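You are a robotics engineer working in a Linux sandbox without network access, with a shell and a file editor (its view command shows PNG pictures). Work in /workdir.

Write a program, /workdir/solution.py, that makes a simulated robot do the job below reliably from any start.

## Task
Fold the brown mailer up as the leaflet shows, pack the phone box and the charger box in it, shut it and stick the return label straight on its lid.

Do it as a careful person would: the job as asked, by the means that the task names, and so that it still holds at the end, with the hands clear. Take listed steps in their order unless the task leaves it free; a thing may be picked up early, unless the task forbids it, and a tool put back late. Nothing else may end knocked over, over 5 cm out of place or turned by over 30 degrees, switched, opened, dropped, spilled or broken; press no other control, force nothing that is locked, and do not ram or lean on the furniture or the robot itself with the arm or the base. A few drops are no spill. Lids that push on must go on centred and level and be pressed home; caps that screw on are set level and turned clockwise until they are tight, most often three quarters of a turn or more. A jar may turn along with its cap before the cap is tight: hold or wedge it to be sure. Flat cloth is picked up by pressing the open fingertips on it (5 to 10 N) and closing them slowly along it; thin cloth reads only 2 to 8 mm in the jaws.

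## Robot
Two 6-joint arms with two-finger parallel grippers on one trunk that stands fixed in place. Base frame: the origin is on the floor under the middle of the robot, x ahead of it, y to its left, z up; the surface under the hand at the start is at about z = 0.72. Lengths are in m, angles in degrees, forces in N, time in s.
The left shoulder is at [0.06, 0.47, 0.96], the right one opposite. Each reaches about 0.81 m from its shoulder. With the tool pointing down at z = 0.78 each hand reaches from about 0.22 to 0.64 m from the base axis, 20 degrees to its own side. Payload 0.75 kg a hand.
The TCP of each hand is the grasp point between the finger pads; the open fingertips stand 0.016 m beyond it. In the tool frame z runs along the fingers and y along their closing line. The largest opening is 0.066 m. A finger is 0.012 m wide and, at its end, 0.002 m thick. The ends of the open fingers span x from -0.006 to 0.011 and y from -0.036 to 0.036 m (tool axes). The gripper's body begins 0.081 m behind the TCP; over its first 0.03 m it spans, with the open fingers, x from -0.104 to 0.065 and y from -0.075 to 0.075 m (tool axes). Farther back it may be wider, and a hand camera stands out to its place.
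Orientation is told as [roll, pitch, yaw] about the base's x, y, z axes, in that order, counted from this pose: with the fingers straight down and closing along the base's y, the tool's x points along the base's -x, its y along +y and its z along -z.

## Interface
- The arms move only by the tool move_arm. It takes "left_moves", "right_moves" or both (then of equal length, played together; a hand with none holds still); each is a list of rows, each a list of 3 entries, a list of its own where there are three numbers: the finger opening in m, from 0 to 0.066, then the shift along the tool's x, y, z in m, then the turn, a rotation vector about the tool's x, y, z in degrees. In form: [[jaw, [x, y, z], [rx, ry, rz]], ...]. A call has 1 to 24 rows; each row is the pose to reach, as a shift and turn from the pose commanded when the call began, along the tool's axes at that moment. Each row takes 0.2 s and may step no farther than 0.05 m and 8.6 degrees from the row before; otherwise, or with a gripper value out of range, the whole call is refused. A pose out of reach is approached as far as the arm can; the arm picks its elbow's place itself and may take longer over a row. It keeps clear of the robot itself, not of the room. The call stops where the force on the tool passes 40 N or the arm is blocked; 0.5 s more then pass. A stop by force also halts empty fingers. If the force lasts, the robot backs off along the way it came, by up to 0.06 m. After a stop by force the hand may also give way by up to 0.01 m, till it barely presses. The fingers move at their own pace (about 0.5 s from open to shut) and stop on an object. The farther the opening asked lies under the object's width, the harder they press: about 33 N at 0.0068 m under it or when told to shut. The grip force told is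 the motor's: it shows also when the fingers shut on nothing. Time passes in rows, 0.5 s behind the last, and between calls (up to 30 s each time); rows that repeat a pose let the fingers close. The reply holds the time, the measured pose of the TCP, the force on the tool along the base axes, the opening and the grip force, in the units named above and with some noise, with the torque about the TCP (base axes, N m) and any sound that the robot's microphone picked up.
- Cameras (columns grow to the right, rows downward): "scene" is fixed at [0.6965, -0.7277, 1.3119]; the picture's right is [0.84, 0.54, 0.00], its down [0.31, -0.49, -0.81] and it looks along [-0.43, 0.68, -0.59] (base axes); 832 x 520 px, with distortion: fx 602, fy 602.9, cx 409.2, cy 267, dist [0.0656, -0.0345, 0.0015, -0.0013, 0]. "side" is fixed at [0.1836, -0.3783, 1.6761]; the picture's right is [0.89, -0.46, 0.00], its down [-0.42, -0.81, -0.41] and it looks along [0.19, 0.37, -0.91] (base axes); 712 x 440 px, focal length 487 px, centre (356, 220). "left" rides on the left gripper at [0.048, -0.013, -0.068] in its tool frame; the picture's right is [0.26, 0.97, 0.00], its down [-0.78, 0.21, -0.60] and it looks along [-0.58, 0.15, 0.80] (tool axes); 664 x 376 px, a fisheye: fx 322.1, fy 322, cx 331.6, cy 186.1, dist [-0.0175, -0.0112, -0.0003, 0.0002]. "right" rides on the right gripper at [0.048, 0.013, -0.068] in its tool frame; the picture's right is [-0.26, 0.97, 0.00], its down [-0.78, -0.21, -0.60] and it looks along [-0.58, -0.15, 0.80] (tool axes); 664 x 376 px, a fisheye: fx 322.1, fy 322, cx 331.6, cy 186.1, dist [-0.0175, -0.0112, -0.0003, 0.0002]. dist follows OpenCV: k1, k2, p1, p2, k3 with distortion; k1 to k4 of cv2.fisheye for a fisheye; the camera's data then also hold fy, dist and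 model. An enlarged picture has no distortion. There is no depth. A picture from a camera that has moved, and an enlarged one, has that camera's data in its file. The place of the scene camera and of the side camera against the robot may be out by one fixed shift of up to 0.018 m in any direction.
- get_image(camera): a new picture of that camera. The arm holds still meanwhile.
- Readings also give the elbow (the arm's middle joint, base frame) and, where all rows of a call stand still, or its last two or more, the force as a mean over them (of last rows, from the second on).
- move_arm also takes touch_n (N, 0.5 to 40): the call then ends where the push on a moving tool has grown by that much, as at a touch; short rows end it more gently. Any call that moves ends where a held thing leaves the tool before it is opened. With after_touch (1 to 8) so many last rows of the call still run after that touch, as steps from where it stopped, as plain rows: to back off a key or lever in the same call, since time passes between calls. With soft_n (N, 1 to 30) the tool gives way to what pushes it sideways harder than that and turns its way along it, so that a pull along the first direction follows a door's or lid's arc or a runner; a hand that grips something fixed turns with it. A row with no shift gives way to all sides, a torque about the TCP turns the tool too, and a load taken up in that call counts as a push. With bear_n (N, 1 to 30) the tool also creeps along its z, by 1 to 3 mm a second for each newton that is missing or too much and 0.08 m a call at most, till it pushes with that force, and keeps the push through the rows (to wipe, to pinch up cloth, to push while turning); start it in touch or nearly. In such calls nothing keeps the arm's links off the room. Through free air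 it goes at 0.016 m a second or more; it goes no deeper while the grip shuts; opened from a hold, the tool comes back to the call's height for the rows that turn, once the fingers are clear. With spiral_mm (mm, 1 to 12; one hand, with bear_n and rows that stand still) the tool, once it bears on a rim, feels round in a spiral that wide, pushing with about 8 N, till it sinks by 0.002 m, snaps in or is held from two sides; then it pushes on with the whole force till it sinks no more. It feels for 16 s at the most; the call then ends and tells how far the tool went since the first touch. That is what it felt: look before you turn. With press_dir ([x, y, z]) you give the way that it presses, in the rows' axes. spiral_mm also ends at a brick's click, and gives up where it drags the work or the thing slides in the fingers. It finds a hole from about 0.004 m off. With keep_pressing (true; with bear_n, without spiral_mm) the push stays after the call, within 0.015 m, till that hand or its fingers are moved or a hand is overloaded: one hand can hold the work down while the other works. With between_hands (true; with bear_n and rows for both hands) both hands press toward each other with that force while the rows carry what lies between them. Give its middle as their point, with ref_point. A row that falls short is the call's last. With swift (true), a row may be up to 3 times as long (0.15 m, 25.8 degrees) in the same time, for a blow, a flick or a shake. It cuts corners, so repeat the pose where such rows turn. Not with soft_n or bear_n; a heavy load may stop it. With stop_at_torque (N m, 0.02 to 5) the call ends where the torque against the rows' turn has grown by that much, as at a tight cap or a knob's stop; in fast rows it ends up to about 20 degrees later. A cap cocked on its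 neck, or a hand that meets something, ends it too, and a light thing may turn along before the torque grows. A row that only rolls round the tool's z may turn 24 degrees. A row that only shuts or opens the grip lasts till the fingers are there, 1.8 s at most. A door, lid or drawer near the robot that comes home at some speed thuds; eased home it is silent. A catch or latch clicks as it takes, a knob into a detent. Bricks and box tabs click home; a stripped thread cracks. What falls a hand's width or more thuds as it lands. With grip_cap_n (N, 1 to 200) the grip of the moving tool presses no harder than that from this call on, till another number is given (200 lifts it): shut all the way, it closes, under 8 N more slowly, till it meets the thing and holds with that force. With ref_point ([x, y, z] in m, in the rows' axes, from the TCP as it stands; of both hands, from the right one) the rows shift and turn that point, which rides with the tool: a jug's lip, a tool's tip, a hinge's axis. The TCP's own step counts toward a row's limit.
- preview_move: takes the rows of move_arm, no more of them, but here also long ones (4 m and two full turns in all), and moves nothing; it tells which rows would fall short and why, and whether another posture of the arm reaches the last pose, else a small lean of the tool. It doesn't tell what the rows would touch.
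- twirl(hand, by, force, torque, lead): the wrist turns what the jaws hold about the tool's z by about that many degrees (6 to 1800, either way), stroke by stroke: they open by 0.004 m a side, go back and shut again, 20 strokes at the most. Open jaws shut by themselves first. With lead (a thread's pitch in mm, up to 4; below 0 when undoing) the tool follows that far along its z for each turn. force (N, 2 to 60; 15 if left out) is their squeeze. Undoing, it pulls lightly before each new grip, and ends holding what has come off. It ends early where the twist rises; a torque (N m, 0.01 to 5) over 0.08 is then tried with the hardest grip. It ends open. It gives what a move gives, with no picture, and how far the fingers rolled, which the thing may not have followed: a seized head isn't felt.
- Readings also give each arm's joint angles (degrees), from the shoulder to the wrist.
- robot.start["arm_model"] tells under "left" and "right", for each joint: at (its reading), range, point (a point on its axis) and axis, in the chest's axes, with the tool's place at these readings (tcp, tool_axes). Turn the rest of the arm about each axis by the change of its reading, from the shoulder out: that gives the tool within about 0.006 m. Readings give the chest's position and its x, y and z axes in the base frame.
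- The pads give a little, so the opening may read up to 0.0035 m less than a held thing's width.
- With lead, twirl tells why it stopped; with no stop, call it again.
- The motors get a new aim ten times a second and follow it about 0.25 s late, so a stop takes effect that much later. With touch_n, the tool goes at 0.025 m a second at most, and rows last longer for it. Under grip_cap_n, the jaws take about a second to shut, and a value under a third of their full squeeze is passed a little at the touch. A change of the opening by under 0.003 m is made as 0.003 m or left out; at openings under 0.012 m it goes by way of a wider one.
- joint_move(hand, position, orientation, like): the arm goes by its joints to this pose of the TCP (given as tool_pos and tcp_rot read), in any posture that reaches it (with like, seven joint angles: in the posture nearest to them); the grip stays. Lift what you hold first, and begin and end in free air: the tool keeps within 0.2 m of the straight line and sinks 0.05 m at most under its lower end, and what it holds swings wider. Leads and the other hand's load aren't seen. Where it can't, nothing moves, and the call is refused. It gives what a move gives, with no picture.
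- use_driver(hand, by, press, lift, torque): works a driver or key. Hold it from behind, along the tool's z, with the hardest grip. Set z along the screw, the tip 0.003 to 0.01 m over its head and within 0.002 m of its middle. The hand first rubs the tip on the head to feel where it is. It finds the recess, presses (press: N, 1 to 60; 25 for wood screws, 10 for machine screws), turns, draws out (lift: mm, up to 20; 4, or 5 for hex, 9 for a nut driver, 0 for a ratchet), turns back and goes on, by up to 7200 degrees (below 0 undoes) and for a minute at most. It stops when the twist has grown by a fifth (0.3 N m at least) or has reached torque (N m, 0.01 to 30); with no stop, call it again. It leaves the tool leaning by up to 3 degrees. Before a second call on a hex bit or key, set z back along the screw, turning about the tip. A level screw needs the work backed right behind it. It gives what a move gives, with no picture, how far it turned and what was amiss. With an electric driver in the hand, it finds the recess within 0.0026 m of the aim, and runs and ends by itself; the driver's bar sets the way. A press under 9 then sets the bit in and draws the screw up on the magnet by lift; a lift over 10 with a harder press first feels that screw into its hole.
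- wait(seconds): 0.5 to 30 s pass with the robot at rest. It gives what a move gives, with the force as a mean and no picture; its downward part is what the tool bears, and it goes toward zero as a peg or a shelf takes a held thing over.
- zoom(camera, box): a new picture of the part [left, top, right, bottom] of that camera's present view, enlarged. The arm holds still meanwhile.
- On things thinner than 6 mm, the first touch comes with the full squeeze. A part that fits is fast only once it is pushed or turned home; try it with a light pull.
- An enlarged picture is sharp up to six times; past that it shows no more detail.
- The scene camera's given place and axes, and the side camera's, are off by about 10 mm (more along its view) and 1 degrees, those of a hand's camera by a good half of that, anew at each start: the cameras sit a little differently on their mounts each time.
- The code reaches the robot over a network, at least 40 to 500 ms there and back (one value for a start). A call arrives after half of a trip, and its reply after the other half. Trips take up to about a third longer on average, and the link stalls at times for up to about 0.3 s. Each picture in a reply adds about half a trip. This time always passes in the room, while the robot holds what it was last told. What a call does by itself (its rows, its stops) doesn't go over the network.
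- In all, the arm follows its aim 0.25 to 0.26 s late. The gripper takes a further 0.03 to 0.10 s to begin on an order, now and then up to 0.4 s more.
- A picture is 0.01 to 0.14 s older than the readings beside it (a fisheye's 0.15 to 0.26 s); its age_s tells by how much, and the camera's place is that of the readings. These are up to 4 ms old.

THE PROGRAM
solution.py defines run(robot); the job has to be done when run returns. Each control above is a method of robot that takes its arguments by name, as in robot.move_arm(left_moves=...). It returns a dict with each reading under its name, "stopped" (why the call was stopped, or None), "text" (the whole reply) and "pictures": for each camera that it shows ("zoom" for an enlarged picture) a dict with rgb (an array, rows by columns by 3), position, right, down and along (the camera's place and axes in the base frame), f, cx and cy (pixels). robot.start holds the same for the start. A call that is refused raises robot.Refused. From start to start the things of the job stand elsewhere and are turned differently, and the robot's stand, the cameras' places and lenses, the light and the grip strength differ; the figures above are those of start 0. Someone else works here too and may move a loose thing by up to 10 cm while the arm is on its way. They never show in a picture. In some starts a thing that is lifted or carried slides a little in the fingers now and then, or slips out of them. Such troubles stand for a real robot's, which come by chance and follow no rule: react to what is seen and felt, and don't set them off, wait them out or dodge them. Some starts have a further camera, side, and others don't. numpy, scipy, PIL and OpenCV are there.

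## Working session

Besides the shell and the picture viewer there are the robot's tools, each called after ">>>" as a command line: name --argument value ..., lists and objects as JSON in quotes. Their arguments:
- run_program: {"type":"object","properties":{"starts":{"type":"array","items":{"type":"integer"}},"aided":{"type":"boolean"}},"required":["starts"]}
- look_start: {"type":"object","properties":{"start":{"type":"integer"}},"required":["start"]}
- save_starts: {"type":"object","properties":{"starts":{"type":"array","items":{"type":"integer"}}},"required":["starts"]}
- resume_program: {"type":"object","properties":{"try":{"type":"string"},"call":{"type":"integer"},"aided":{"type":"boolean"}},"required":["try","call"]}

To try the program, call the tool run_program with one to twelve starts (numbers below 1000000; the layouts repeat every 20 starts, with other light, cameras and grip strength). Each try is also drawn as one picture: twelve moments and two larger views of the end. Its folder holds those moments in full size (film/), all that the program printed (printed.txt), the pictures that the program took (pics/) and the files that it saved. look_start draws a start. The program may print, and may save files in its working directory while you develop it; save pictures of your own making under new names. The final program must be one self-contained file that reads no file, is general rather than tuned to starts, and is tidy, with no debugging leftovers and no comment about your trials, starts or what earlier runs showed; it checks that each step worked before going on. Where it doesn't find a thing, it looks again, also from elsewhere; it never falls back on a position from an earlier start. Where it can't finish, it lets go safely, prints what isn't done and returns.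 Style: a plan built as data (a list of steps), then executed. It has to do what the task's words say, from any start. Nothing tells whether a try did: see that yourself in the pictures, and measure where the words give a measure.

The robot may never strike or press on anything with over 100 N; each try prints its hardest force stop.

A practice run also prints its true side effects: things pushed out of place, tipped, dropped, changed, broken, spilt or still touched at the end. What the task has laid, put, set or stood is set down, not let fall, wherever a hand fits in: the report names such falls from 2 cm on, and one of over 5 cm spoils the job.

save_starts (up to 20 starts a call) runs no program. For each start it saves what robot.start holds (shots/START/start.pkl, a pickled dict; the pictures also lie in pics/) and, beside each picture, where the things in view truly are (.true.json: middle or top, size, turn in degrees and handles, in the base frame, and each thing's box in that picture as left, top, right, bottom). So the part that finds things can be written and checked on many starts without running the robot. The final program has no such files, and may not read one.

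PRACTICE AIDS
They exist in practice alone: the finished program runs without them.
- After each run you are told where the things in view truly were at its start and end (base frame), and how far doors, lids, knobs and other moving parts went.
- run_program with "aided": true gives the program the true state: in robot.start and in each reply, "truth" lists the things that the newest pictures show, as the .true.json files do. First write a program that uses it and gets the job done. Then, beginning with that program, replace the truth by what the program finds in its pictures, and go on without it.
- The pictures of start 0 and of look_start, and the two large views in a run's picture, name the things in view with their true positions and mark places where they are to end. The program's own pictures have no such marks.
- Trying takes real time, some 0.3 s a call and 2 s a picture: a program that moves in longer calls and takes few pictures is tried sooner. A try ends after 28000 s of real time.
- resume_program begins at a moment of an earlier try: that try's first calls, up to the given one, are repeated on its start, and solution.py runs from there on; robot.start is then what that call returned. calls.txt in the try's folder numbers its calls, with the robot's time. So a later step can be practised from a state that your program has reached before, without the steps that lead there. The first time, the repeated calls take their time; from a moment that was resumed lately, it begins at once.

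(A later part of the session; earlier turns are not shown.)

View /workdir/pics/ends.png

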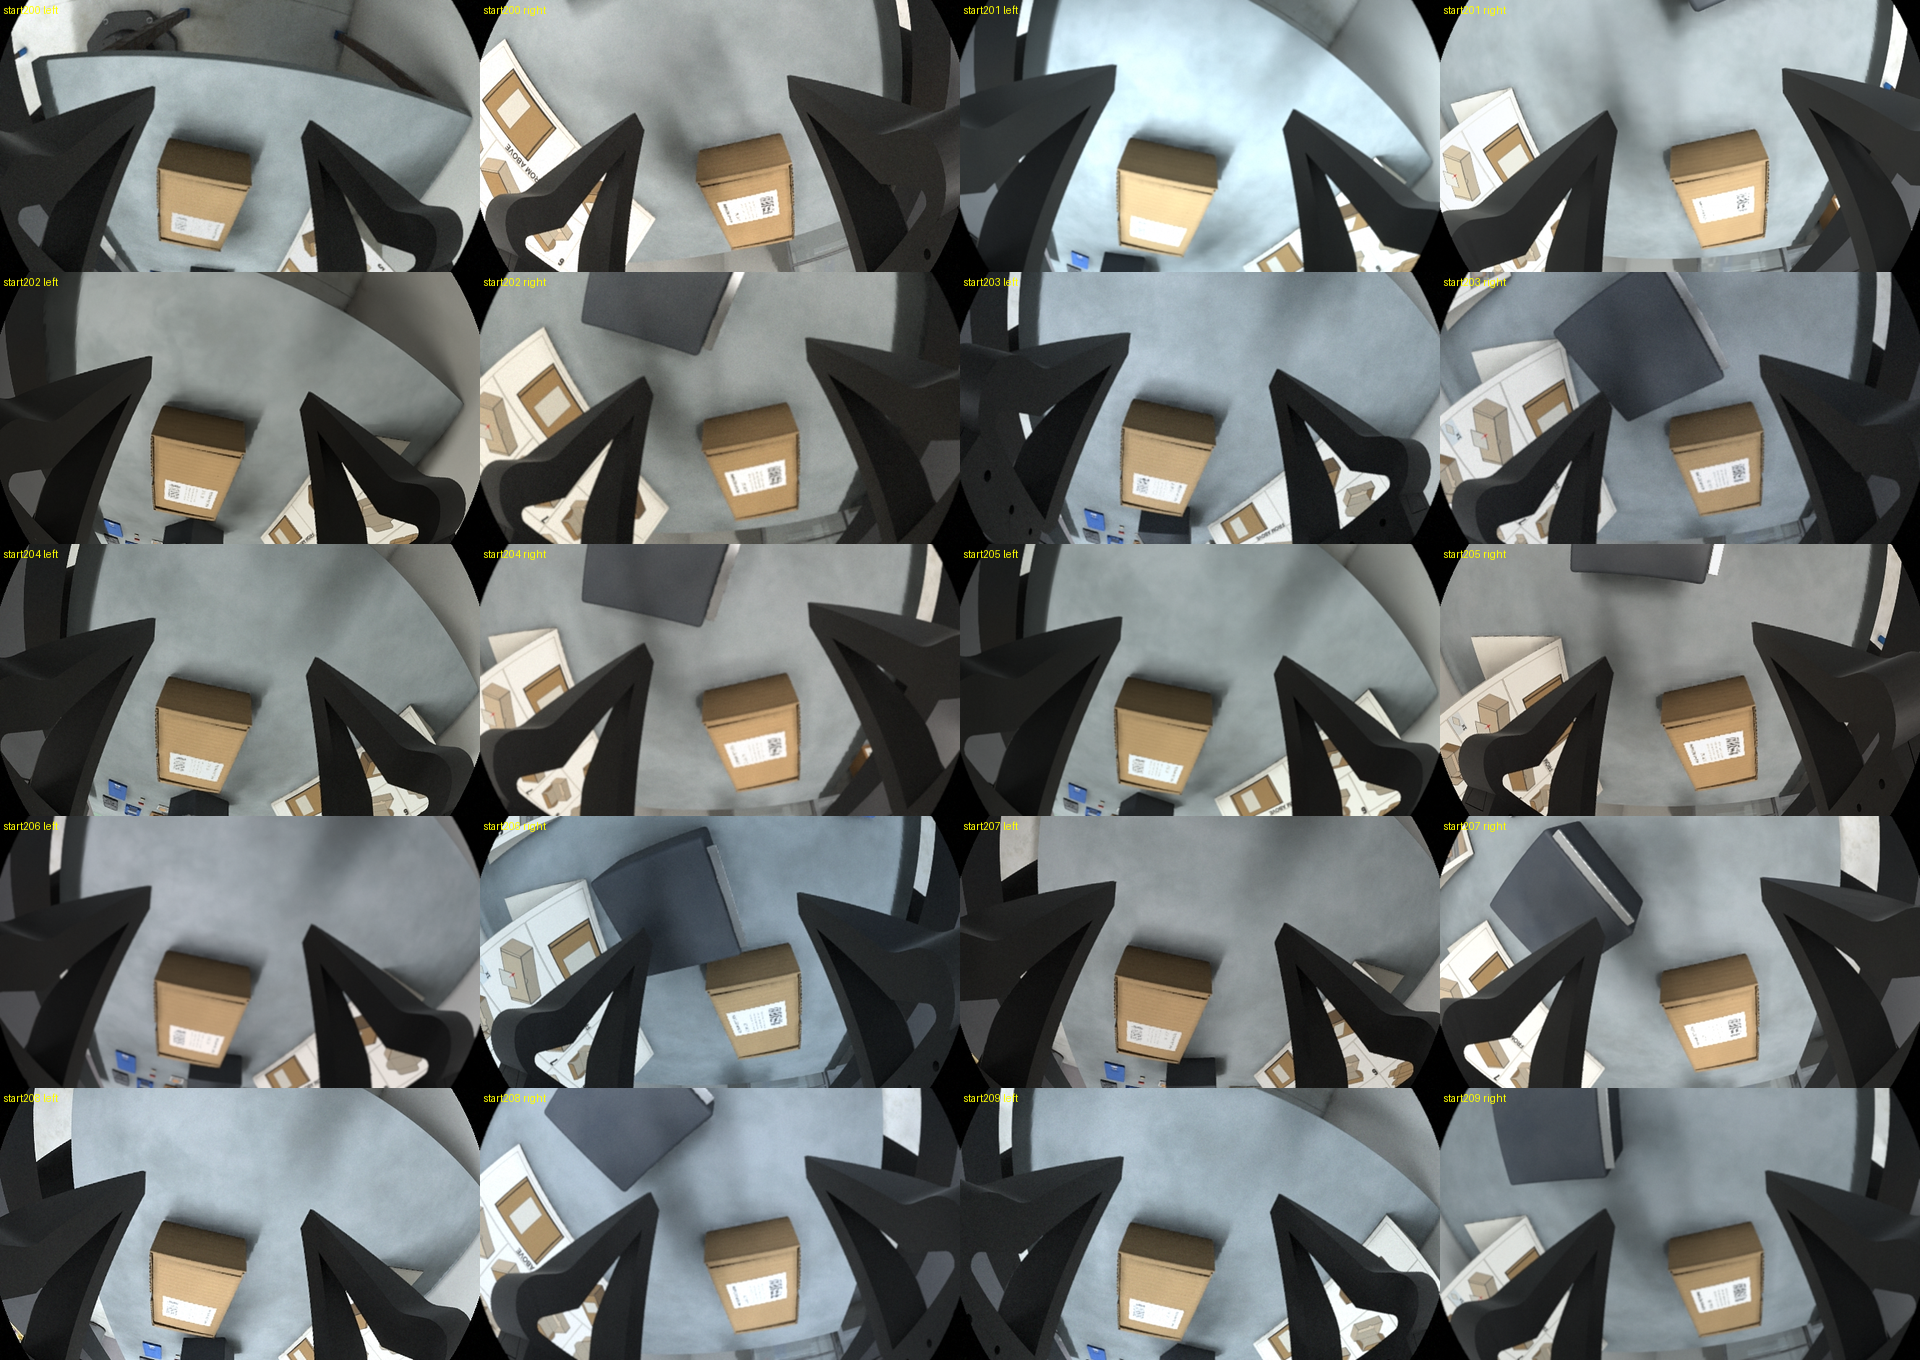

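>>> run_program --starts '[210,211,212,213,214,215,216,217,218,219]'

```text
start 210: the program ran to its end; ended at 1680 s after 1061 calls; force stops 0; side effects: none; picture: runs/107_start210/film.png
truly, at the start (base frame, m): brown mailer middle [0.289, 0.063, 0.721], turned -117.0 degrees; phone box middle [0.588, 0.257, 0.729], turned 97.0 degrees; brown mailer inside top [0.293, 0.062, 0.723], turned -117.0 degrees; charger box middle [0.586, 0.107, 0.729], turned 72.0 degrees; return label middle [0.439, -0.277, 0.795], turned -108.0 degrees; brown mailer left wall top middle [0.361, 0.207, 0.721], turned to 0.0 degrees (shut 90.0, open 0.0); brown mailer left outer wall middle [0.347, 0.178, 0.721], turned to -0.0 degrees (shut 90.0, open 0.0); brown mailer left inner wall middle [0.376, 0.236, 0.721], turned to 0.0 degrees (shut 90.0, open 0.0); brown mailer left back ear middle [0.419, 0.133, 0.721], turned to 0.0 degrees (shut 90.0, open 0.0); brown mailer left front ear middle [0.267, 0.209, 0.721], turned to -0.0 degrees (shut 90.0, open 0.0); brown mailer right back ear middle [0.311, -0.082, 0.721], turned to 0.0 degrees (shut 90.0, open 0.0); brown mailer left lid wing middle [0.491, 0.084, 0.721], turned to 0.0 degrees (shut 90.0, open 0.0); brown mailer right lid wing middle [0.393, -0.111, 0.721], turned to 0.0 degrees (shut 90.0, open 0.0); brown mailer back wall middle [0.366, 0.025, 0.721], turned to -0.0 degrees (shut 90.0, open 0.0); brown mailer front wall middle [0.212, 0.102, 0.721], turned to 0.0 degrees (shut 90.0, open 0.0); brown mailer right outer wall middle [0.232, -0.051, 0.721], turned to -0.0 degrees (shut 90.0, open 0.0)
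truly, at the end (base frame, m): brown mailer middle [0.409, -0.003, 0.721], turned -89.0 degrees; phone box middle [0.419, -0.002, 0.732], turned 90.0 degrees; brown mailer inside top [0.413, -0.003, 0.723], turned -89.0 degrees; charger box middle [0.406, -0.004, 0.75], turned 91.0 degrees; return label middle [0.41, -0.027, 0.78], turned -89.0 degrees; label feeder middle [0.48, -0.29, 0.757], turned -108.0 degrees; brown mailer right wall top middle [0.41, -0.099, 0.78], turned to 93.6 degrees (shut 90.0, open 0.0); brown mailer left wall top middle [0.407, 0.092, 0.78], turned to 90.6 degrees (shut 90.0, open 0.0); brown mailer right outer wall middle [0.41, -0.102, 0.751], turned to 89.6 degrees (shut 90.0, open 0.0); brown mailer left outer wall middle [0.407, 0.095, 0.751], turned to 89.5 degrees (shut 90.0, open 0.0); brown mailer right lid wing middle [0.41, -0.091, 0.756], turned to 88.9 degrees (shut 90.0, open 0.0); brown mailer right inner wall middle [0.41, -0.095, 0.751], turned to 85.7 degrees (shut 90.0, open 0.0); brown mailer left lid wing middle [0.408, 0.084, 0.757], turned to 88.9 degrees (shut 90.0, open 0.0); brown mailer right front ear middle [0.378, -0.099, 0.75], turned to 89.6 degrees (shut 90.0, open 0.0); brown mailer left inner wall middle [0.407, 0.088, 0.751], turned to 88.7 degrees (shut 90.0, open 0.0); brown mailer right back ear middle [0.441, -0.098, 0.749], turned to 89.8 degrees (shut 90.0, open 0.0)
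truly, parts that move: brown mailer left wall top turns from 90 (shut) to 0 (open) degrees: 0 at the start, -0.6 to 97.5 on the way, 90.6 at the end; brown mailer left outer wall turns from 90 (shut) to 0 (open) degrees: -0 at the start, -0.2 to 90.6 on the way, 89.5 at the end; brown mailer left inner wall turns from 90 (shut) to 0 (open) degrees: 0 at the start, 0 to 110.7 on the way, 88.7 at the end; brown mailer left back ear turns from 90 (shut) to 0 (open) degrees: 0 at the start, -28.5 to 172 on the way, 89.5 at the end; brown mailer left front ear turns from 90 (shut) to 0 (open) degrees: -0 at the start, -24.9 to 166.2 on the way, 89.5 at the end; brown mailer right back ear turns from 90 (shut) to 0 (open) degrees: 0 at the start, -22 to 171.4 on the way, 89.8 at the end; brown mailer left lid wing turns from 90 (shut) to 0 (open) degrees: 0 at the start, -1.3 to 97.8 on the way, 88.9 at the end; brown mailer right lid wing turns from 90 (shut) to 0 (open) degrees: 0 at the start, -1.4 to 94.5 on the way, 88.9 at the end
The mailer is folded, packed, shut and labelled.

start 211: the program ran to its end; ended at 1592 s after 863 calls; force stops 0; side effects: none; picture: runs/107_start211/film.png
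truly, at the start (base frame, m): brown mailer middle [0.331, 0.017, 0.721], turned -72.0 degrees; phone box middle [0.518, 0.291, 0.729], turned -125.0 degrees; brown mailer inside top [0.335, 0.018, 0.723], turned -72.0 degrees; charger box middle [0.394, 0.333, 0.729], turned 93.0 degrees; return label middle [0.491, -0.229, 0.795], turned -101.0 degrees; brown mailer right outer wall middle [0.372, -0.105, 0.721], turned to -0.0 degrees (shut 90.0, open 0.0); brown mailer right front ear middle [0.289, -0.124, 0.721], turned to -0.0 degrees (shut 90.0, open 0.0); brown mailer right wall top middle [0.382, -0.136, 0.721], turned to 0.0 degrees (shut 90.0, open 0.0); brown mailer right inner wall middle [0.392, -0.167, 0.721], turned to 0.0 degrees (shut 90.0, open 0.0); brown mailer right back ear middle [0.45, -0.071, 0.721], turned to 0.0 degrees (shut 90.0, open 0.0); brown mailer front wall middle [0.25, -0.01, 0.721], turned to 0.0 degrees (shut 90.0, open 0.0); brown mailer back wall middle [0.413, 0.044, 0.721], turned to -0.0 degrees (shut 90.0, open 0.0); brown mailer left back ear middle [0.374, 0.157, 0.721], turned to 0.0 degrees (shut 90.0, open 0.0); brown mailer left wall top middle [0.281, 0.169, 0.721], turned to 0.0 degrees (shut 90.0, open 0.0); brown mailer left outer wall middle [0.291, 0.138, 0.721], turned to -0.0 degrees (shut 90.0, open 0.0); brown mailer left inner wall middle [0.271, 0.2, 0.721], turned to 0.0 degrees (shut 90.0, open 0.0)
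truly, at the end (base frame, m): brown mailer middle [0.401, 0.012, 0.721], turned -90.0 degrees; phone box middle [0.411, 0.016, 0.732], turned 90.0 degrees; brown mailer inside top [0.405, 0.012, 0.723], turned -90.0 degrees; charger box middle [0.402, 0.015, 0.75], turned 90.0 degrees; return label middle [0.404, -0.011, 0.78], turned -90.0 degrees; brown mailer right wall top middle [0.401, -0.083, 0.78], turned to 92.9 degrees (shut 90.0, open 0.0); brown mailer left wall top middle [0.401, 0.107, 0.781], turned to 88.1 degrees (shut 90.0, open 0.0); label feeder middle [0.533, -0.237, 0.757], turned -101.0 degrees; brown mailer right outer wall middle [0.401, -0.087, 0.751], turned to 89.5 degrees (shut 90.0, open 0.0); brown mailer left outer wall middle [0.401, 0.11, 0.751], turned to 89.5 degrees (shut 90.0, open 0.0); brown mailer right lid wing middle [0.402, -0.075, 0.756], turned to 88.9 degrees (shut 90.0, open 0.0); brown mailer right inner wall middle [0.401, -0.079, 0.751], turned to 86.4 degrees (shut 90.0, open 0.0); brown mailer right front ear middle [0.369, -0.083, 0.75], turned to 89.5 degrees (shut 90.0, open 0.0); brown mailer left lid wing middle [0.401, 0.099, 0.757], turned to 88.9 degrees (shut 90.0, open 0.0); brown mailer left inner wall middle [0.401, 0.103, 0.752], turned to 91.2 degrees (shut 90.0, open 0.0); brown mailer right back ear middle [0.432, -0.083, 0.749], turned to 89.5 degrees (shut 90.0, open 0.0)
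truly, parts that move: brown mailer right outer wall turns from 90 (shut) to 0 (open) degrees: -0 at the start, -3.3 to 90.5 on the way, 89.5 at the end; brown mailer right front ear turns from 90 (shut) to 0 (open) degrees: -0 at the start, -26.2 to 166.3 on the way, 89.5 at the end; brown mailer right wall top turns from 90 (shut) to 0 (open) degrees: 0 at the start, -0.1 to 97.5 on the way, 92.9 at the end; brown mailer right inner wall turns from 90 (shut) to 0 (open) degrees: 0 at the start, 0 to 119.8 on the way, 86.4 at the end; brown mailer right back ear turns from 90 (shut) to 0 (open) degrees: 0 at the start, -19.8 to 172 on the way, 89.5 at the end; brown mailer front wall turns from 90 (shut) to 0 (open) degrees: 0 at the start, 0 to 145.7 on the way, 89.2 at the end; brown mailer back wall turns from 90 (shut) to 0 (open) degrees: -0 at the start, -0 to 92.8 on the way, 91.2 at the end; brown mailer left back ear turns from 90 (shut) to 0 (open) degrees: 0 at the start, -28.6 to 162.3 on the way, 89.5 at the end
The mailer is folded, packed, shut and labelled.

start 212: the program ran to its end; ended at 1644 s after 876 calls; force stops 0; side effects: none; picture: runs/107_start212/film.png
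truly, at the start (base frame, m): brown mailer middle [0.328, -0.021, 0.721], turned -113.0 degrees; phone box middle [0.571, 0.211, 0.729], turned 33.0 degrees; brown mailer inside top [0.331, -0.022, 0.723], turned -113.0 degrees; charger box middle [0.436, 0.253, 0.729], turned -24.0 degrees; return label middle [0.437, -0.337, 0.795], turned -107.0 degrees; brown mailer right back ear middle [0.358, -0.164, 0.721], turned to 0.0 degrees (shut 90.0, open 0.0); brown mailer back wall middle [0.407, -0.055, 0.721], turned to -0.0 degrees (shut 90.0, open 0.0); brown mailer right lid wing middle [0.442, -0.188, 0.721], turned to 0.0 degrees (shut 90.0, open 0.0); brown mailer lid middle [0.484, -0.088, 0.721], turned to -0.0 degrees (shut 90.0, open 0.0); brown mailer left inner wall middle [0.404, 0.157, 0.721], turned to 0.0 degrees (shut 90.0, open 0.0); brown mailer left wall top middle [0.392, 0.127, 0.721], turned to 0.0 degrees (shut 90.0, open 0.0); brown mailer right outer wall middle [0.277, -0.138, 0.721], turned to -0.0 degrees (shut 90.0, open 0.0); brown mailer left front ear middle [0.298, 0.123, 0.721], turned to -0.0 degrees (shut 90.0, open 0.0); brown mailer left outer wall middle [0.379, 0.097, 0.721], turned to -0.0 degrees (shut 90.0, open 0.0); brown mailer right wall top middle [0.264, -0.169, 0.721], turned to 0.0 degrees (shut 90.0, open 0.0); brown mailer tuck flap middle [0.558, -0.12, 0.721], turned to -0.0 degrees (shut 90.0, open 0.0)
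truly, at the end (base frame, m): brown mailer middle [0.406, 0.004, 0.721], turned -89.0 degrees; phone box middle [0.417, 0.007, 0.732], turned -88.0 degrees; brown mailer inside top [0.41, 0.004, 0.723], turned -89.0 degrees; charger box middle [0.406, 0.004, 0.75], turned -88.0 degrees; return label middle [0.408, -0.017, 0.78], turned -89.0 degrees; label feeder middle [0.478, -0.349, 0.757], turned -107.0 degrees; brown mailer right wall top middle [0.408, -0.091, 0.78], turned to 91.6 degrees (shut 90.0, open 0.0); brown mailer left wall top middle [0.404, 0.1, 0.78], turned to 91.4 degrees (shut 90.0, open 0.0); brown mailer right outer wall middle [0.408, -0.094, 0.751], turned to 89.5 degrees (shut 90.0, open 0.0); brown mailer left outer wall middle [0.403, 0.103, 0.751], turned to 89.5 degrees (shut 90.0, open 0.0); brown mailer right lid wing middle [0.408, -0.083, 0.756], turned to 88.8 degrees (shut 90.0, open 0.0); brown mailer right front ear middle [0.376, -0.091, 0.75], turned to 89.5 degrees (shut 90.0, open 0.0); brown mailer right inner wall middle [0.408, -0.087, 0.751], turned to 87.9 degrees (shut 90.0, open 0.0); brown mailer right back ear middle [0.439, -0.09, 0.749], turned to 89.5 degrees (shut 90.0, open 0.0); brown mailer left lid wing middle [0.404, 0.092, 0.757], turned to 88.9 degrees (shut 90.0, open 0.0); brown mailer left inner wall middle [0.404, 0.096, 0.751], turned to 87.9 degrees (shut 90.0, open 0.0)
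truly, parts that move: brown mailer right back ear turns from 90 (shut) to 0 (open) degrees: 0 at the start, -26.7 to 149.4 on the way, 89.5 at the end; brown mailer back wall turns from 90 (shut) to 0 (open) degrees: -0 at the start, -0.2 to 91.3 on the way, 90.9 at the end; brown mailer right lid wing turns from 90 (shut) to 0 (open) degrees: 0 at the start, -0.2 to 94.6 on the way, 88.8 at the end; brown mailer lid turns from 90 (shut) to 0 (open) degrees: -0 at the start, -6 to 91.5 on the way, 91.5 at the end; brown mailer left inner wall turns from 90 (shut) to 0 (open) degrees: 0 at the start, 0 to 110.1 on the way, 87.9 at the end; brown mailer left wall top turns from 90 (shut) to 0 (open) degrees: 0 at the start, -0.2 to 92.7 on the way, 91.4 at the end; brown mailer right outer wall turns from 90 (shut) to 0 (open) degrees: -0 at the start, -0.2 to 90.4 on the way, 89.5 at the end; brown mailer left front ear turns from 90 (shut) to 0 (open) degrees: -0 at the start, -18 to 163.8 on the way, 89.5 at the end
The mailer is folded, packed, shut and labelled.

start 213: the program ran to its end; ended at 1775 s after 931 calls; force stops 0; side effects: none; picture: runs/107_start213/film.png
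truly, at the start (base frame, m): brown mailer middle [0.252, 0.106, 0.721], turned -96.0 degrees; phone box middle [0.562, 0.277, 0.729], turned 36.0 degrees; brown mailer inside top [0.256, 0.106, 0.723], turned -96.0 degrees; charger box middle [0.413, 0.336, 0.729], turned -155.0 degrees; return label middle [0.358, -0.243, 0.795], turned -94.0 degrees; brown mailer right wall top middle [0.236, -0.054, 0.721], turned to 0.0 degrees (shut 90.0, open 0.0); brown mailer right outer wall middle [0.239, -0.021, 0.721], turned to -0.0 degrees (shut 90.0, open 0.0); brown mailer right back ear middle [0.324, -0.021, 0.721], turned to 0.0 degrees (shut 90.0, open 0.0); brown mailer right inner wall middle [0.233, -0.086, 0.721], turned to 0.0 degrees (shut 90.0, open 0.0); brown mailer right front ear middle [0.156, -0.005, 0.721], turned to -0.0 degrees (shut 90.0, open 0.0); brown mailer right lid wing middle [0.412, -0.018, 0.721], turned to 0.0 degrees (shut 90.0, open 0.0); brown mailer back wall middle [0.337, 0.098, 0.721], turned to -0.0 degrees (shut 90.0, open 0.0); brown mailer left inner wall middle [0.27, 0.299, 0.721], turned to 0.0 degrees (shut 90.0, open 0.0); brown mailer front wall middle [0.166, 0.115, 0.721], turned to 0.0 degrees (shut 90.0, open 0.0); brown mailer left wall top middle [0.267, 0.266, 0.721], turned to 0.0 degrees (shut 90.0, open 0.0); brown mailer left back ear middle [0.347, 0.218, 0.721], turned to 0.0 degrees (shut 90.0, open 0.0)
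truly, at the end (base frame, m): brown mailer middle [0.362, 0.093, 0.721], turned -89.0 degrees; phone box middle [0.373, 0.093, 0.732], turned -89.0 degrees; charger box middle [0.365, 0.094, 0.75], turned 91.0 degrees; return label middle [0.363, 0.072, 0.78], turned -88.0 degrees; label feeder middle [0.401, -0.245, 0.757], turned -94.0 degrees; brown mailer right wall top middle [0.363, -0.002, 0.78], turned to 90.8 degrees (shut 90.0, open 0.0); brown mailer left wall top middle [0.361, 0.188, 0.781], turned to 90.1 degrees (shut 90.0, open 0.0); brown mailer right outer wall middle [0.363, -0.005, 0.751], turned to 89.5 degrees (shut 90.0, open 0.0); brown mailer left outer wall middle [0.361, 0.192, 0.751], turned to 89.5 degrees (shut 90.0, open 0.0); brown mailer right front ear middle [0.332, -0.003, 0.75], turned to 89.5 degrees (shut 90.0, open 0.0); brown mailer right lid wing middle [0.364, 0.006, 0.756], turned to 88.9 degrees (shut 90.0, open 0.0); brown mailer right inner wall middle [0.363, 0.002, 0.751], turned to 88.5 degrees (shut 90.0, open 0.0); brown mailer left lid wing middle [0.361, 0.18, 0.757], turned to 88.9 degrees (shut 90.0, open 0.0); brown mailer left inner wall middle [0.361, 0.184, 0.752], turned to 89.3 degrees (shut 90.0, open 0.0); brown mailer left back ear middle [0.392, 0.189, 0.749], turned to 89.5 degrees (shut 90.0, open 0.0); brown mailer left front ear middle [0.329, 0.188, 0.75], turned to 89.5 degrees (shut 90.0, open 0.0)
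truly, parts that move: brown mailer right wall top turns from 90 (shut) to 0 (open) degrees: 0 at the start, -0.3 to 97.4 on the way, 90.8 at the end; brown mailer right outer wall turns from 90 (shut) to 0 (open) degrees: -0 at the start, -3 to 90.4 on the way, 89.5 at the end; brown mailer right back ear turns from 90 (shut) to 0 (open) degrees: 0 at the start, -21.5 to 147.5 on the way, 89.5 at the end; brown mailer right inner wall turns from 90 (shut) to 0 (open) degrees: 0 at the start, 0 to 104.2 on the way, 88.5 at the end; brown mailer right front ear turns from 90 (shut) to 0 (open) degrees: -0 at the start, -27.4 to 165.7 on the way, 89.5 at the end; brown mailer right lid wing turns from 90 (shut) to 0 (open) degrees: 0 at the start, 0 to 95.4 on the way, 88.9 at the end; brown mailer back wall turns from 90 (shut) to 0 (open) degrees: -0 at the start, -0.1 to 91.3 on the way, 90.9 at the end; brown mailer left inner wall turns from 90 (shut) to 0 (open) degrees: 0 at the start, 0 to 110.1 on the way, 89.3 at the end
The mailer is folded, packed, shut and labelled.

start 214: the program ran to its end; ended at 1586 s after 937 calls; force stops 0; side effects: none; picture: runs/107_start214/film.png
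truly, at the start (base frame, m): brown mailer middle [0.276, 0.034, 0.721], turned -64.0 degrees; phone box middle [0.5, 0.26, 0.729], turned 172.0 degrees; brown mailer inside top [0.279, 0.036, 0.723], turned -64.0 degrees; charger box middle [0.534, 0.361, 0.729], turned -98.0 degrees; return label middle [0.308, -0.256, 0.795], turned -99.0 degrees; brown mailer right inner wall middle [0.361, -0.139, 0.721], turned to 0.0 degrees (shut 90.0, open 0.0); brown mailer right wall top middle [0.347, -0.11, 0.721], turned to 0.0 degrees (shut 90.0, open 0.0); brown mailer right outer wall middle [0.332, -0.081, 0.721], turned to -0.0 degrees (shut 90.0, open 0.0); label feeder middle [0.351, -0.263, 0.757], turned -99.0 degrees; brown mailer right back ear middle [0.405, -0.036, 0.721], turned to 0.0 degrees (shut 90.0, open 0.0); brown mailer right front ear middle [0.253, -0.111, 0.721], turned to -0.0 degrees (shut 90.0, open 0.0); brown mailer right lid wing middle [0.477, 0.013, 0.721], turned to 0.0 degrees (shut 90.0, open 0.0); brown mailer left lid wing middle [0.381, 0.207, 0.721], turned to 0.0 degrees (shut 90.0, open 0.0); brown mailer back wall middle [0.353, 0.072, 0.721], turned to -0.0 degrees (shut 90.0, open 0.0); brown mailer left back ear middle [0.298, 0.179, 0.721], turned to 0.0 degrees (shut 90.0, open 0.0); brown mailer front wall middle [0.199, -0.004, 0.721], turned to 0.0 degrees (shut 90.0, open 0.0)
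truly, at the end (base frame, m): brown mailer middle [0.403, 0.032, 0.721], turned -72.0 degrees; phone box middle [0.413, 0.036, 0.732], turned 108.0 degrees; brown mailer inside top [0.407, 0.033, 0.723], turned -72.0 degrees; charger box middle [0.405, 0.035, 0.75], turned -71.0 degrees; return label middle [0.408, 0.01, 0.78], turned -69.0 degrees; label feeder middle [0.351, -0.263, 0.757], turned -99.0 degrees; brown mailer right wall top middle [0.432, -0.059, 0.78], turned to 93.2 degrees (shut 90.0, open 0.0); brown mailer left wall top middle [0.374, 0.122, 0.78], turned to 91.1 degrees (shut 90.0, open 0.0); brown mailer right outer wall middle [0.433, -0.062, 0.751], turned to 89.5 degrees (shut 90.0, open 0.0); brown mailer right front ear middle [0.402, -0.069, 0.75], turned to 89.5 degrees (shut 90.0, open 0.0); brown mailer left outer wall middle [0.373, 0.125, 0.751], turned to 89.5 degrees (shut 90.0, open 0.0); brown mailer right lid wing middle [0.431, -0.051, 0.756], turned to 88.9 degrees (shut 90.0, open 0.0); brown mailer right inner wall middle [0.431, -0.055, 0.751], turned to 86.1 degrees (shut 90.0, open 0.0); brown mailer left back ear middle [0.404, 0.132, 0.749], turned to 89.5 degrees (shut 90.0, open 0.0); brown mailer left lid wing middle [0.377, 0.115, 0.757], turned to 88.9 degrees (shut 90.0, open 0.0); brown mailer right back ear middle [0.462, -0.049, 0.749], turned to 89.5 degrees (shut 90.0, open 0.0)
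truly, parts that move: brown mailer right inner wall turns from 90 (shut) to 0 (open) degrees: 0 at the start, -0.2 to 108.4 on the way, 86.1 at the end; brown mailer right wall top turns from 90 (shut) to 0 (open) degrees: 0 at the start, -0.3 to 95 on the way, 93.2 at the end; brown mailer right outer wall turns from 90 (shut) to 0 (open) degrees: -0 at the start, -2.7 to 90.4 on the way, 89.5 at the end; brown mailer right back ear turns from 90 (shut) to 0 (open) degrees: 0 at the start, -17.3 to 172 on the way, 89.5 at the end; brown mailer right front ear turns from 90 (shut) to 0 (open) degrees: -0 at the start, -25.1 to 167 on the way, 89.5 at the end; brown mailer right lid wing turns from 90 (shut) to 0 (open) degrees: 0 at the start, -0.3 to 95.4 on the way, 88.9 at the end; brown mailer left lid wing turns from 90 (shut) to 0 (open) degrees: 0 at the start, 0 to 96.8 on the way, 88.9 at the end; brown mailer back wall turns from 90 (shut) to 0 (open) degrees: -0 at the start, -0.1 to 91.3 on the way, 91.1 at the end
The label lies 5 degrees askew.
The mailer is folded, packed, shut and labelled.

start 215: the program ran to its end; ended at 1603 s after 881 calls; force stops 0; side effects: none; picture: runs/107_start215/film.png
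truly, at the start (base frame, m): brown mailer middle [0.336, 0.006, 0.721], turned -94.0 degrees; phone box middle [0.584, 0.256, 0.729], turned -5.0 degrees; brown mailer inside top [0.34, 0.006, 0.723], turned -94.0 degrees; charger box middle [0.393, 0.279, 0.729], turned -71.0 degrees; return label middle [0.501, -0.293, 0.795], turned -61.0 degrees; brown mailer right front ear middle [0.244, -0.108, 0.721], turned to -0.0 degrees (shut 90.0, open 0.0); brown mailer right outer wall middle [0.327, -0.122, 0.721], turned to -0.0 degrees (shut 90.0, open 0.0); brown mailer right wall top middle [0.325, -0.154, 0.721], turned to 0.0 degrees (shut 90.0, open 0.0); brown mailer left inner wall middle [0.348, 0.199, 0.721], turned to 0.0 degrees (shut 90.0, open 0.0); brown mailer right inner wall middle [0.323, -0.187, 0.721], turned to 0.0 degrees (shut 90.0, open 0.0); brown mailer front wall middle [0.25, 0.012, 0.721], turned to 0.0 degrees (shut 90.0, open 0.0); brown mailer left wall top middle [0.346, 0.167, 0.721], turned to 0.0 degrees (shut 90.0, open 0.0); brown mailer right back ear middle [0.413, -0.119, 0.721], turned to 0.0 degrees (shut 90.0, open 0.0); brown mailer left outer wall middle [0.344, 0.134, 0.721], turned to -0.0 degrees (shut 90.0, open 0.0); brown mailer left back ear middle [0.428, 0.12, 0.721], turned to 0.0 degrees (shut 90.0, open 0.0); brown mailer back wall middle [0.422, 0.0, 0.721], turned to -0.0 degrees (shut 90.0, open 0.0)
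truly, at the end (base frame, m): brown mailer middle [0.406, 0.004, 0.721], turned -88.0 degrees; phone box middle [0.417, 0.004, 0.732], turned -89.0 degrees; brown mailer inside top [0.41, 0.004, 0.723], turned -88.0 degrees; charger box middle [0.407, 0.008, 0.75], turned -88.0 degrees; return label middle [0.408, -0.018, 0.781], turned -88.0 degrees; brown mailer right wall top middle [0.409, -0.091, 0.78], turned to 93.0 degrees (shut 90.0, open 0.0); label feeder middle [0.539, -0.272, 0.757], turned -61.0 degrees; brown mailer left wall top middle [0.403, 0.099, 0.781], turned to 89.0 degrees (shut 90.0, open 0.0); brown mailer right outer wall middle [0.409, -0.094, 0.751], turned to 89.5 degrees (shut 90.0, open 0.0); brown mailer left outer wall middle [0.403, 0.103, 0.751], turned to 89.5 degrees (shut 90.0, open 0.0); brown mailer right lid wing middle [0.409, -0.083, 0.756], turned to 88.9 degrees (shut 90.0, open 0.0); brown mailer right inner wall middle [0.408, -0.087, 0.751], turned to 86.3 degrees (shut 90.0, open 0.0); brown mailer right front ear middle [0.377, -0.092, 0.75], turned to 89.5 degrees (shut 90.0, open 0.0); brown mailer right back ear middle [0.44, -0.09, 0.749], turned to 89.5 degrees (shut 90.0, open 0.0); brown mailer left lid wing middle [0.404, 0.091, 0.757], turned to 88.9 degrees (shut 90.0, open 0.0); brown mailer left inner wall middle [0.403, 0.095, 0.752], turned to 90.3 degrees (shut 90.0, open 0.0)
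truly, parts that move: brown mailer right front ear turns from 90 (shut) to 0 (open) degrees: -0 at the start, -27.9 to 166.7 on the way, 89.5 at the end; brown mailer right outer wall turns from 90 (shut) to 0 (open) degrees: -0 at the start, -0.2 to 90.4 on the way, 89.5 at the end; brown mailer right wall top turns from 90 (shut) to 0 (open) degrees: 0 at the start, -0.3 to 97.8 on the way, 93 at the end; brown mailer left inner wall turns from 90 (shut) to 0 (open) degrees: 0 at the start, 0 to 112.6 on the way, 90.3 at the end; brown mailer right inner wall turns from 90 (shut) to 0 (open) degrees: 0 at the start, -0.2 to 109.9 on the way, 86.3 at the end; brown mailer front wall turns from 90 (shut) to 0 (open) degrees: 0 at the start, 0 to 146.3 on the way, 89.3 at the end; brown mailer left wall top turns from 90 (shut) to 0 (open) degrees: 0 at the start, -0.1 to 97.1 on the way, 89 at the end; brown mailer right back ear turns from 90 (shut) to 0 (open) degrees: 0 at the start, -28.4 to 158.3 on the way, 89.5 at the end
The mailer is folded, packed, shut and labelled.

start 216: the program ran to its end; ended at 1332 s after 794 calls; force stops 0; side effects: none; picture: runs/107_start216/film.png
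truly, at the start (base frame, m): brown mailer middle [0.332, 0.109, 0.721], turned -75.0 degrees; phone box middle [0.606, 0.345, 0.729], turned 110.0 degrees; brown mailer inside top [0.336, 0.11, 0.723], turned -75.0 degrees; charger box middle [0.371, 0.387, 0.729], turned 49.0 degrees; return label middle [0.522, -0.174, 0.795], turned -90.0 degrees; brown mailer right outer wall middle [0.364, -0.015, 0.721], turned to -0.0 degrees (shut 90.0, open 0.0); brown mailer right wall top middle [0.373, -0.046, 0.721], turned to 0.0 degrees (shut 90.0, open 0.0); brown mailer right inner wall middle [0.381, -0.078, 0.721], turned to 0.0 degrees (shut 90.0, open 0.0); brown mailer right front ear middle [0.28, -0.028, 0.721], turned to -0.0 degrees (shut 90.0, open 0.0); brown mailer right back ear middle [0.444, 0.015, 0.721], turned to 0.0 degrees (shut 90.0, open 0.0); brown mailer front wall middle [0.249, 0.088, 0.721], turned to 0.0 degrees (shut 90.0, open 0.0); brown mailer back wall middle [0.415, 0.131, 0.721], turned to -0.0 degrees (shut 90.0, open 0.0); brown mailer right lid wing middle [0.525, 0.047, 0.721], turned to 0.0 degrees (shut 90.0, open 0.0); brown mailer lid middle [0.497, 0.152, 0.721], turned to -0.0 degrees (shut 90.0, open 0.0); label feeder middle [0.565, -0.174, 0.757], turned -90.0 degrees; brown mailer left front ear middle [0.22, 0.204, 0.721], turned to -0.0 degrees (shut 90.0, open 0.0)
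truly, at the end (base frame, m): brown mailer middle [0.407, 0.0, 0.721], turned -92.0 degrees; phone box middle [0.418, 0.001, 0.732], turned 88.0 degrees; charger box middle [0.408, 0.003, 0.75], turned -91.0 degrees; return label middle [0.408, -0.023, 0.78], turned -91.0 degrees; silver charging socket middle [0.405, -0.305, 0.722], turned -90.0 degrees; brown mailer left wall top middle [0.41, 0.096, 0.781], turned to 88.2 degrees (shut 90.0, open 0.0); brown mailer right wall top middle [0.405, -0.095, 0.78], turned to 93.4 degrees (shut 90.0, open 0.0); blue battery cover middle [0.325, -0.31, 0.724], turned -90.0 degrees; red earpiece middle [0.405, -0.355, 0.722], turned -90.0 degrees; brown mailer left outer wall middle [0.41, 0.099, 0.751], turned to 89.5 degrees (shut 90.0, open 0.0); white display middle [0.475, -0.33, 0.722], turned -90.0 degrees; brown mailer right outer wall middle [0.405, -0.098, 0.751], turned to 89.5 degrees (shut 90.0, open 0.0); brown mailer left lid wing middle [0.41, 0.088, 0.757], turned to 88.9 degrees (shut 90.0, open 0.0); brown mailer left inner wall middle [0.41, 0.092, 0.752], turned to 91.1 degrees (shut 90.0, open 0.0); brown mailer left back ear middle [0.441, 0.095, 0.749], turned to 89.5 degrees (shut 90.0, open 0.0); brown mailer right lid wing middle [0.406, -0.087, 0.756], turned to 88.9 degrees (shut 90.0, open 0.0)
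truly, parts that move: brown mailer right outer wall turns from 90 (shut) to 0 (open) degrees: -0 at the start, -3.5 to 90.4 on the way, 89.5 at the end; brown mailer right wall top turns from 90 (shut) to 0 (open) degrees: 0 at the start, -0.2 to 95 on the way, 93.4 at the end; brown mailer right inner wall turns from 90 (shut) to 0 (open) degrees: 0 at the start, 0 to 114.2 on the way, 85.9 at the end; brown mailer right front ear turns from 90 (shut) to 0 (open) degrees: -0 at the start, -25.4 to 166.6 on the way, 89.5 at the end; brown mailer right back ear turns from 90 (shut) to 0 (open) degrees: 0 at the start, -19.8 to 163.2 on the way, 89.5 at the end; brown mailer front wall turns from 90 (shut) to 0 (open) degrees: 0 at the start, 0 to 145.4 on the way, 89.3 at the end; brown mailer back wall turns from 90 (shut) to 0 (open) degrees: -0 at the start, -0.3 to 91.3 on the way, 91.1 at the end; brown mailer right lid wing turns from 90 (shut) to 0 (open) degrees: 0 at the start, -0.1 to 95.2 on the way, 88.9 at the end
The mailer is folded, packed, shut and labelled.

start 217: the program ran to its end; ended at 1880 s after 1131 calls; force stops 1, the hardest at 41 N; side effects: none; picture: runs/107_start217/film.png
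truly, at the start (base frame, m): brown mailer middle [0.313, -0.054, 0.721], turned -59.0 degrees; phone box middle [0.5, 0.194, 0.729], turned -15.0 degrees; brown mailer inside top [0.317, -0.051, 0.723], turned -59.0 degrees; charger box middle [0.374, 0.24, 0.729], turned 17.0 degrees; return label middle [0.381, -0.337, 0.795], turned -67.0 degrees; brown mailer left lid wing middle [0.405, 0.127, 0.722], turned to 0.0 degrees (shut 90.0, open 0.0); brown mailer left back ear middle [0.325, 0.093, 0.722], turned to 0.0 degrees (shut 90.0, open 0.0); brown mailer lid middle [0.46, 0.033, 0.721], turned to -0.0 degrees (shut 90.0, open 0.0); brown mailer back wall middle [0.387, -0.01, 0.721], turned to -0.0 degrees (shut 90.0, open 0.0); brown mailer tuck flap middle [0.529, 0.075, 0.721], turned to -0.0 degrees (shut 90.0, open 0.0); brown mailer right outer wall middle [0.379, -0.164, 0.722], turned to 0.0 degrees (shut 90.0, open 0.0); brown mailer right front ear middle [0.302, -0.2, 0.721], turned to -0.0 degrees (shut 90.0, open 0.0); brown mailer front wall middle [0.24, -0.097, 0.721], turned to -0.0 degrees (shut 90.0, open 0.0); brown mailer left outer wall middle [0.248, 0.057, 0.721], turned to 0.0 degrees (shut 90.0, open 0.0); brown mailer right wall top middle [0.395, -0.192, 0.722], turned to -0.0 degrees (shut 90.0, open 0.0); brown mailer left wall top middle [0.231, 0.085, 0.721], turned to 0.0 degrees (shut 90.0, open 0.0)
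truly, at the end (base frame, m): brown mailer middle [0.394, 0.0, 0.721], turned -81.0 degrees; phone box middle [0.403, 0.002, 0.732], turned -82.0 degrees; brown mailer inside top [0.398, 0.001, 0.723], turned -81.0 degrees; charger box middle [0.393, 0.0, 0.75], turned -83.0 degrees; return label middle [0.397, -0.023, 0.78], turned -83.0 degrees; label feeder middle [0.42, -0.32, 0.757], turned -67.0 degrees; brown mailer left wall top middle [0.379, 0.095, 0.781], turned to 87.5 degrees (shut 90.0, open 0.0); brown mailer right wall top middle [0.408, -0.094, 0.78], turned to 93.5 degrees (shut 90.0, open 0.0); brown mailer left outer wall middle [0.379, 0.098, 0.751], turned to 89.5 degrees (shut 90.0, open 0.0); brown mailer left lid wing middle [0.381, 0.087, 0.757], turned to 88.9 degrees (shut 90.0, open 0.0); brown mailer right outer wall middle [0.408, -0.097, 0.751], turned to 89.5 degrees (shut 90.0, open 0.0); brown mailer left inner wall middle [0.38, 0.091, 0.752], turned to 91.8 degrees (shut 90.0, open 0.0); brown mailer left front ear middle [0.348, 0.09, 0.75], turned to 89.5 degrees (shut 90.0, open 0.0); brown mailer left back ear middle [0.41, 0.099, 0.749], turned to 89.5 degrees (shut 90.0, open 0.0); brown mailer right lid wing middle [0.407, -0.086, 0.756], turned to 88.9 degrees (shut 90.0, open 0.0); brown mailer right inner wall middle [0.407, -0.09, 0.751], turned to 85.8 degrees (shut 90.0, open 0.0)
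truly, parts that move: brown mailer left lid wing turns from 90 (shut) to 0 (open) degrees: 0 at the start, -0.3 to 97.4 on the way, 88.9 at the end; brown mailer left back ear turns from 90 (shut) to 0 (open) degrees: 0 at the start, -25.9 to 151.6 on the way, 89.5 at the end; brown mailer lid turns from 90 (shut) to 0 (open) degrees: -0 at the start, -2.5 to 91.3 on the way, 91.3 at the end; brown mailer back wall turns from 90 (shut) to 0 (open) degrees: -0 at the start, -0.3 to 92.4 on the way, 91.1 at the end; brown mailer tuck flap turns from 90 (shut) to 0 (open) degrees: -0 at the start, -0 to 122.9 on the way, 88.3 at the end; brown mailer right outer wall turns from 90 (shut) to 0 (open) degrees: 0 at the start, -2.4 to 90.4 on the way, 89.5 at the end; brown mailer right front ear turns from 90 (shut) to 0 (open) degrees: -0 at the start, -20.3 to 166 on the way, 89.5 at the end; brown mailer front wall turns from 90 (shut) to 0 (open) degrees: -0 at the start, -0 to 143.6 on the way, 89.3 at the end
While trying to raise the front wall: stopped in row 20 (left hand): the force on the tool passed its limit at 41 N (the readings are from after the stop); the commanded pose is now the measured one
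The mailer is folded, packed, shut and labelled.

start 218: the program ran to its end; ended at 1290 s after 708 calls; force stops 0; side effects: none; picture: runs/107_start218/film.png
truly, at the start (base frame, m): brown mailer middle [0.306, -0.139, 0.721], turned -88.0 degrees; phone box middle [0.481, 0.152, 0.729], turned 87.0 degrees; brown mailer inside top [0.31, -0.139, 0.723], turned -88.0 degrees; charger box middle [0.335, 0.189, 0.729], turned -64.0 degrees; return label middle [0.397, -0.373, 0.795], turned -86.0 degrees; brown mailer left inner wall middle [0.3, 0.054, 0.721], turned to 0.0 degrees (shut 90.0, open 0.0); brown mailer left wall top middle [0.301, 0.021, 0.721], turned to 0.0 degrees (shut 90.0, open 0.0); brown mailer right back ear middle [0.395, -0.256, 0.721], turned to 0.0 degrees (shut 90.0, open 0.0); brown mailer right outer wall middle [0.31, -0.267, 0.721], turned to -0.0 degrees (shut 90.0, open 0.0); brown mailer right wall top middle [0.311, -0.3, 0.721], turned to 0.0 degrees (shut 90.0, open 0.0); brown mailer back wall middle [0.393, -0.137, 0.721], turned to -0.0 degrees (shut 90.0, open 0.0); brown mailer left outer wall middle [0.302, -0.011, 0.721], turned to -0.0 degrees (shut 90.0, open 0.0); label feeder middle [0.44, -0.37, 0.757], turned -86.0 degrees; brown mailer left back ear middle [0.387, -0.017, 0.721], turned to 0.0 degrees (shut 90.0, open 0.0); brown mailer right inner wall middle [0.312, -0.332, 0.721], turned to 0.0 degrees (shut 90.0, open 0.0); brown mailer right lid wing middle [0.481, -0.243, 0.721], turned to 0.0 degrees (shut 90.0, open 0.0)
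truly, at the end (base frame, m): brown mailer middle [0.355, 0.119, 0.721], turned -92.0 degrees; phone box middle [0.481, 0.152, 0.729], turned 87.0 degrees; brown mailer inside top [0.359, 0.119, 0.723], turned -92.0 degrees; charger box middle [0.242, 0.189, 0.729], turned -63.0 degrees; return label middle [0.397, -0.373, 0.795], turned -86.0 degrees; brown mailer left lid wing middle [0.432, 0.224, 0.835], turned to 1.0 degrees (shut 90.0, open 0.0); brown mailer right lid wing middle [0.423, 0.007, 0.835], turned to 0.5 degrees (shut 90.0, open 0.0); brown mailer left wall top middle [0.361, 0.254, 0.771], turned to 39.5 degrees (shut 90.0, open 0.0); brown mailer left inner wall middle [0.36, 0.226, 0.783], turned to 72.2 degrees (shut 90.0, open 0.0); brown mailer right inner wall middle [0.347, -0.074, 0.727], turned to 9.9 degrees (shut 90.0, open 0.0); brown mailer right wall top middle [0.348, -0.042, 0.722], turned to -0.3 degrees (shut 90.0, open 0.0); brown mailer left outer wall middle [0.36, 0.235, 0.745], turned to 51.7 degrees (shut 90.0, open 0.0); brown mailer left back ear middle [0.395, 0.216, 0.753], turned to 80.6 degrees (shut 90.0, open 0.0); brown mailer right back ear middle [0.387, 0.018, 0.753], turned to 79.9 degrees (shut 90.0, open 0.0); brown mailer left front ear middle [0.326, 0.216, 0.751], turned to 87.7 degrees (shut 90.0, open 0.0); brown mailer right outer wall middle [0.35, -0.009, 0.722], turned to 0.5 degrees (shut 90.0, open 0.0)
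truly, parts that move: brown mailer left inner wall turns from 90 (shut) to 0 (open) degrees: 0 at the start, 0 to 121.1 on the way, 72.2 at the end; brown mailer left wall top turns from 90 (shut) to 0 (open) degrees: 0 at the start, -0.4 to 72.7 on the way, 39.5 at the end; brown mailer right back ear turns from 90 (shut) to 0 (open) degrees: 0 at the start, -26.2 to 151.7 on the way, 79.9 at the end; brown mailer right outer wall turns from 90 (shut) to 0 (open) degrees: -0 at the start, -0.3 to 0.9 on the way, 0.5 at the end; brown mailer right wall top turns from 90 (shut) to 0 (open) degrees: 0 at the start, -0.4 to 8.7 on the way, -0.3 at the end; brown mailer back wall turns from 90 (shut) to 0 (open) degrees: -0 at the start, -0.3 to 92.4 on the way, 82.1 at the end; brown mailer left outer wall turns from 90 (shut) to 0 (open) degrees: -0 at the start, -2.2 to 90.5 on the way, 51.7 at the end; brown mailer left back ear turns from 90 (shut) to 0 (open) degrees: 0 at the start, -14.5 to 151.9 on the way, 80.6 at the end
While trying to roll the left side over: the inner wall has not stayed down
While trying to roll the left side over: the inner wall has not stayed down
While trying to roll the left side over: the inner wall has not stayed down
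While trying to roll the left side over: the inner wall has not stayed down
While trying to roll the left side over: the inner wall has not stayed down
Not done: roll the left side over; lift the right side; roll the right side over; pack the phone box; pack the charger box; fold the wings in; crease the tuck flap; tuck the flap in; shut the lid; stick the label on.

start 219: the program ran to its end; ended at 1632 s after 902 calls; force stops 0; side effects: none; picture: runs/107_start219/film.png
truly, at the start (base frame, m): brown mailer middle [0.336, -0.048, 0.721], turned -86.0 degrees; phone box middle [0.507, 0.196, 0.729], turned 116.0 degrees; brown mailer inside top [0.34, -0.048, 0.723], turned -86.0 degrees; charger box middle [0.275, 0.219, 0.729], turned -125.0 degrees; return label middle [0.404, -0.301, 0.795], turned -118.0 degrees; brown mailer right outer wall middle [0.345, -0.176, 0.721], turned to -0.0 degrees (shut 90.0, open 0.0); brown mailer right back ear middle [0.429, -0.162, 0.721], turned to 0.0 degrees (shut 90.0, open 0.0); brown mailer right wall top middle [0.347, -0.209, 0.721], turned to 0.0 degrees (shut 90.0, open 0.0); brown mailer right inner wall middle [0.349, -0.241, 0.721], turned to 0.0 degrees (shut 90.0, open 0.0); label feeder middle [0.442, -0.321, 0.757], turned -118.0 degrees; brown mailer right front ear middle [0.26, -0.173, 0.721], turned to -0.0 degrees (shut 90.0, open 0.0); brown mailer back wall middle [0.422, -0.043, 0.721], turned to -0.0 degrees (shut 90.0, open 0.0); brown mailer right lid wing middle [0.514, -0.146, 0.721], turned to 0.0 degrees (shut 90.0, open 0.0); brown mailer front wall middle [0.251, -0.054, 0.721], turned to 0.0 degrees (shut 90.0, open 0.0); brown mailer lid middle [0.507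, -0.037, 0.721], turned to -0.0 degrees (shut 90.0, open 0.0); brown mailer left inner wall middle [0.324, 0.144, 0.721], turned to 0.0 degrees (shut 90.0, open 0.0)
truly, at the end (base frame, m): brown mailer middle [0.402, 0.013, 0.721], turned -84.0 degrees; phone box middle [0.411, 0.015, 0.732], turned 96.0 degrees; brown mailer inside top [0.406, 0.013, 0.723], turned -84.0 degrees; charger box middle [0.403, 0.013, 0.75], turned -85.0 degrees; return label middle [0.406, -0.008, 0.78], turned -84.0 degrees; label feeder middle [0.442, -0.321, 0.757], turned -118.0 degrees; brown mailer left wall top middle [0.393, 0.107, 0.781], turned to 87.2 degrees (shut 90.0, open 0.0); brown mailer right wall top middle [0.412, -0.082, 0.78], turned to 90.9 degrees (shut 90.0, open 0.0); brown mailer left outer wall middle [0.392, 0.111, 0.751], turned to 89.5 degrees (shut 90.0, open 0.0); brown mailer right outer wall middle [0.412, -0.085, 0.751], turned to 89.5 degrees (shut 90.0, open 0.0); brown mailer left lid wing middle [0.394, 0.1, 0.757], turned to 88.9 degrees (shut 90.0, open 0.0); brown mailer left inner wall middle [0.393, 0.103, 0.752], turned to 92.1 degrees (shut 90.0, open 0.0); brown mailer left front ear middle [0.361, 0.104, 0.75], turned to 89.5 degrees (shut 90.0, open 0.0); brown mailer left back ear middle [0.424, 0.11, 0.749], turned to 89.5 degrees (shut 90.0, open 0.0); brown mailer right lid wing middle [0.412, -0.074, 0.756], turned to 88.9 degrees (shut 90.0, open 0.0); brown mailer right inner wall middle [0.412, -0.078, 0.751], turned to 88.4 degrees (shut 90.0, open 0.0)
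truly, parts that move: brown mailer right outer wall turns from 90 (shut) to 0 (open) degrees: -0 at the start, -3.6 to 90.4 on the way, 89.5 at the end; brown mailer right back ear turns from 90 (shut) to 0 (open) degrees: 0 at the start, -21.5 to 151.3 on the way, 89.5 at the end; brown mailer right wall top turns from 90 (shut) to 0 (open) degrees: 0 at the start, -0.1 to 91.5 on the way, 90.9 at the end; brown mailer right inner wall turns from 90 (shut) to 0 (open) degrees: 0 at the start, 0 to 110 on the way, 88.4 at the end; brown mailer right front ear turns from 90 (shut) to 0 (open) degrees: -0 at the start, -29.4 to 162.9 on the way, 89.5 at the end; brown mailer back wall turns from 90 (shut) to 0 (open) degrees: -0 at the start, -0.1 to 145.4 on the way, 91.1 at the end; brown mailer right lid wing turns from 90 (shut) to 0 (open) degrees: 0 at the start, 0 to 95.9 on the way, 88.9 at the end; brown mailer front wall turns from 90 (shut) to 0 (open) degrees: 0 at the start, 0 to 147.3 on the way, 89.3 at the end
The mailer is folded, packed, shut and labelled.
```

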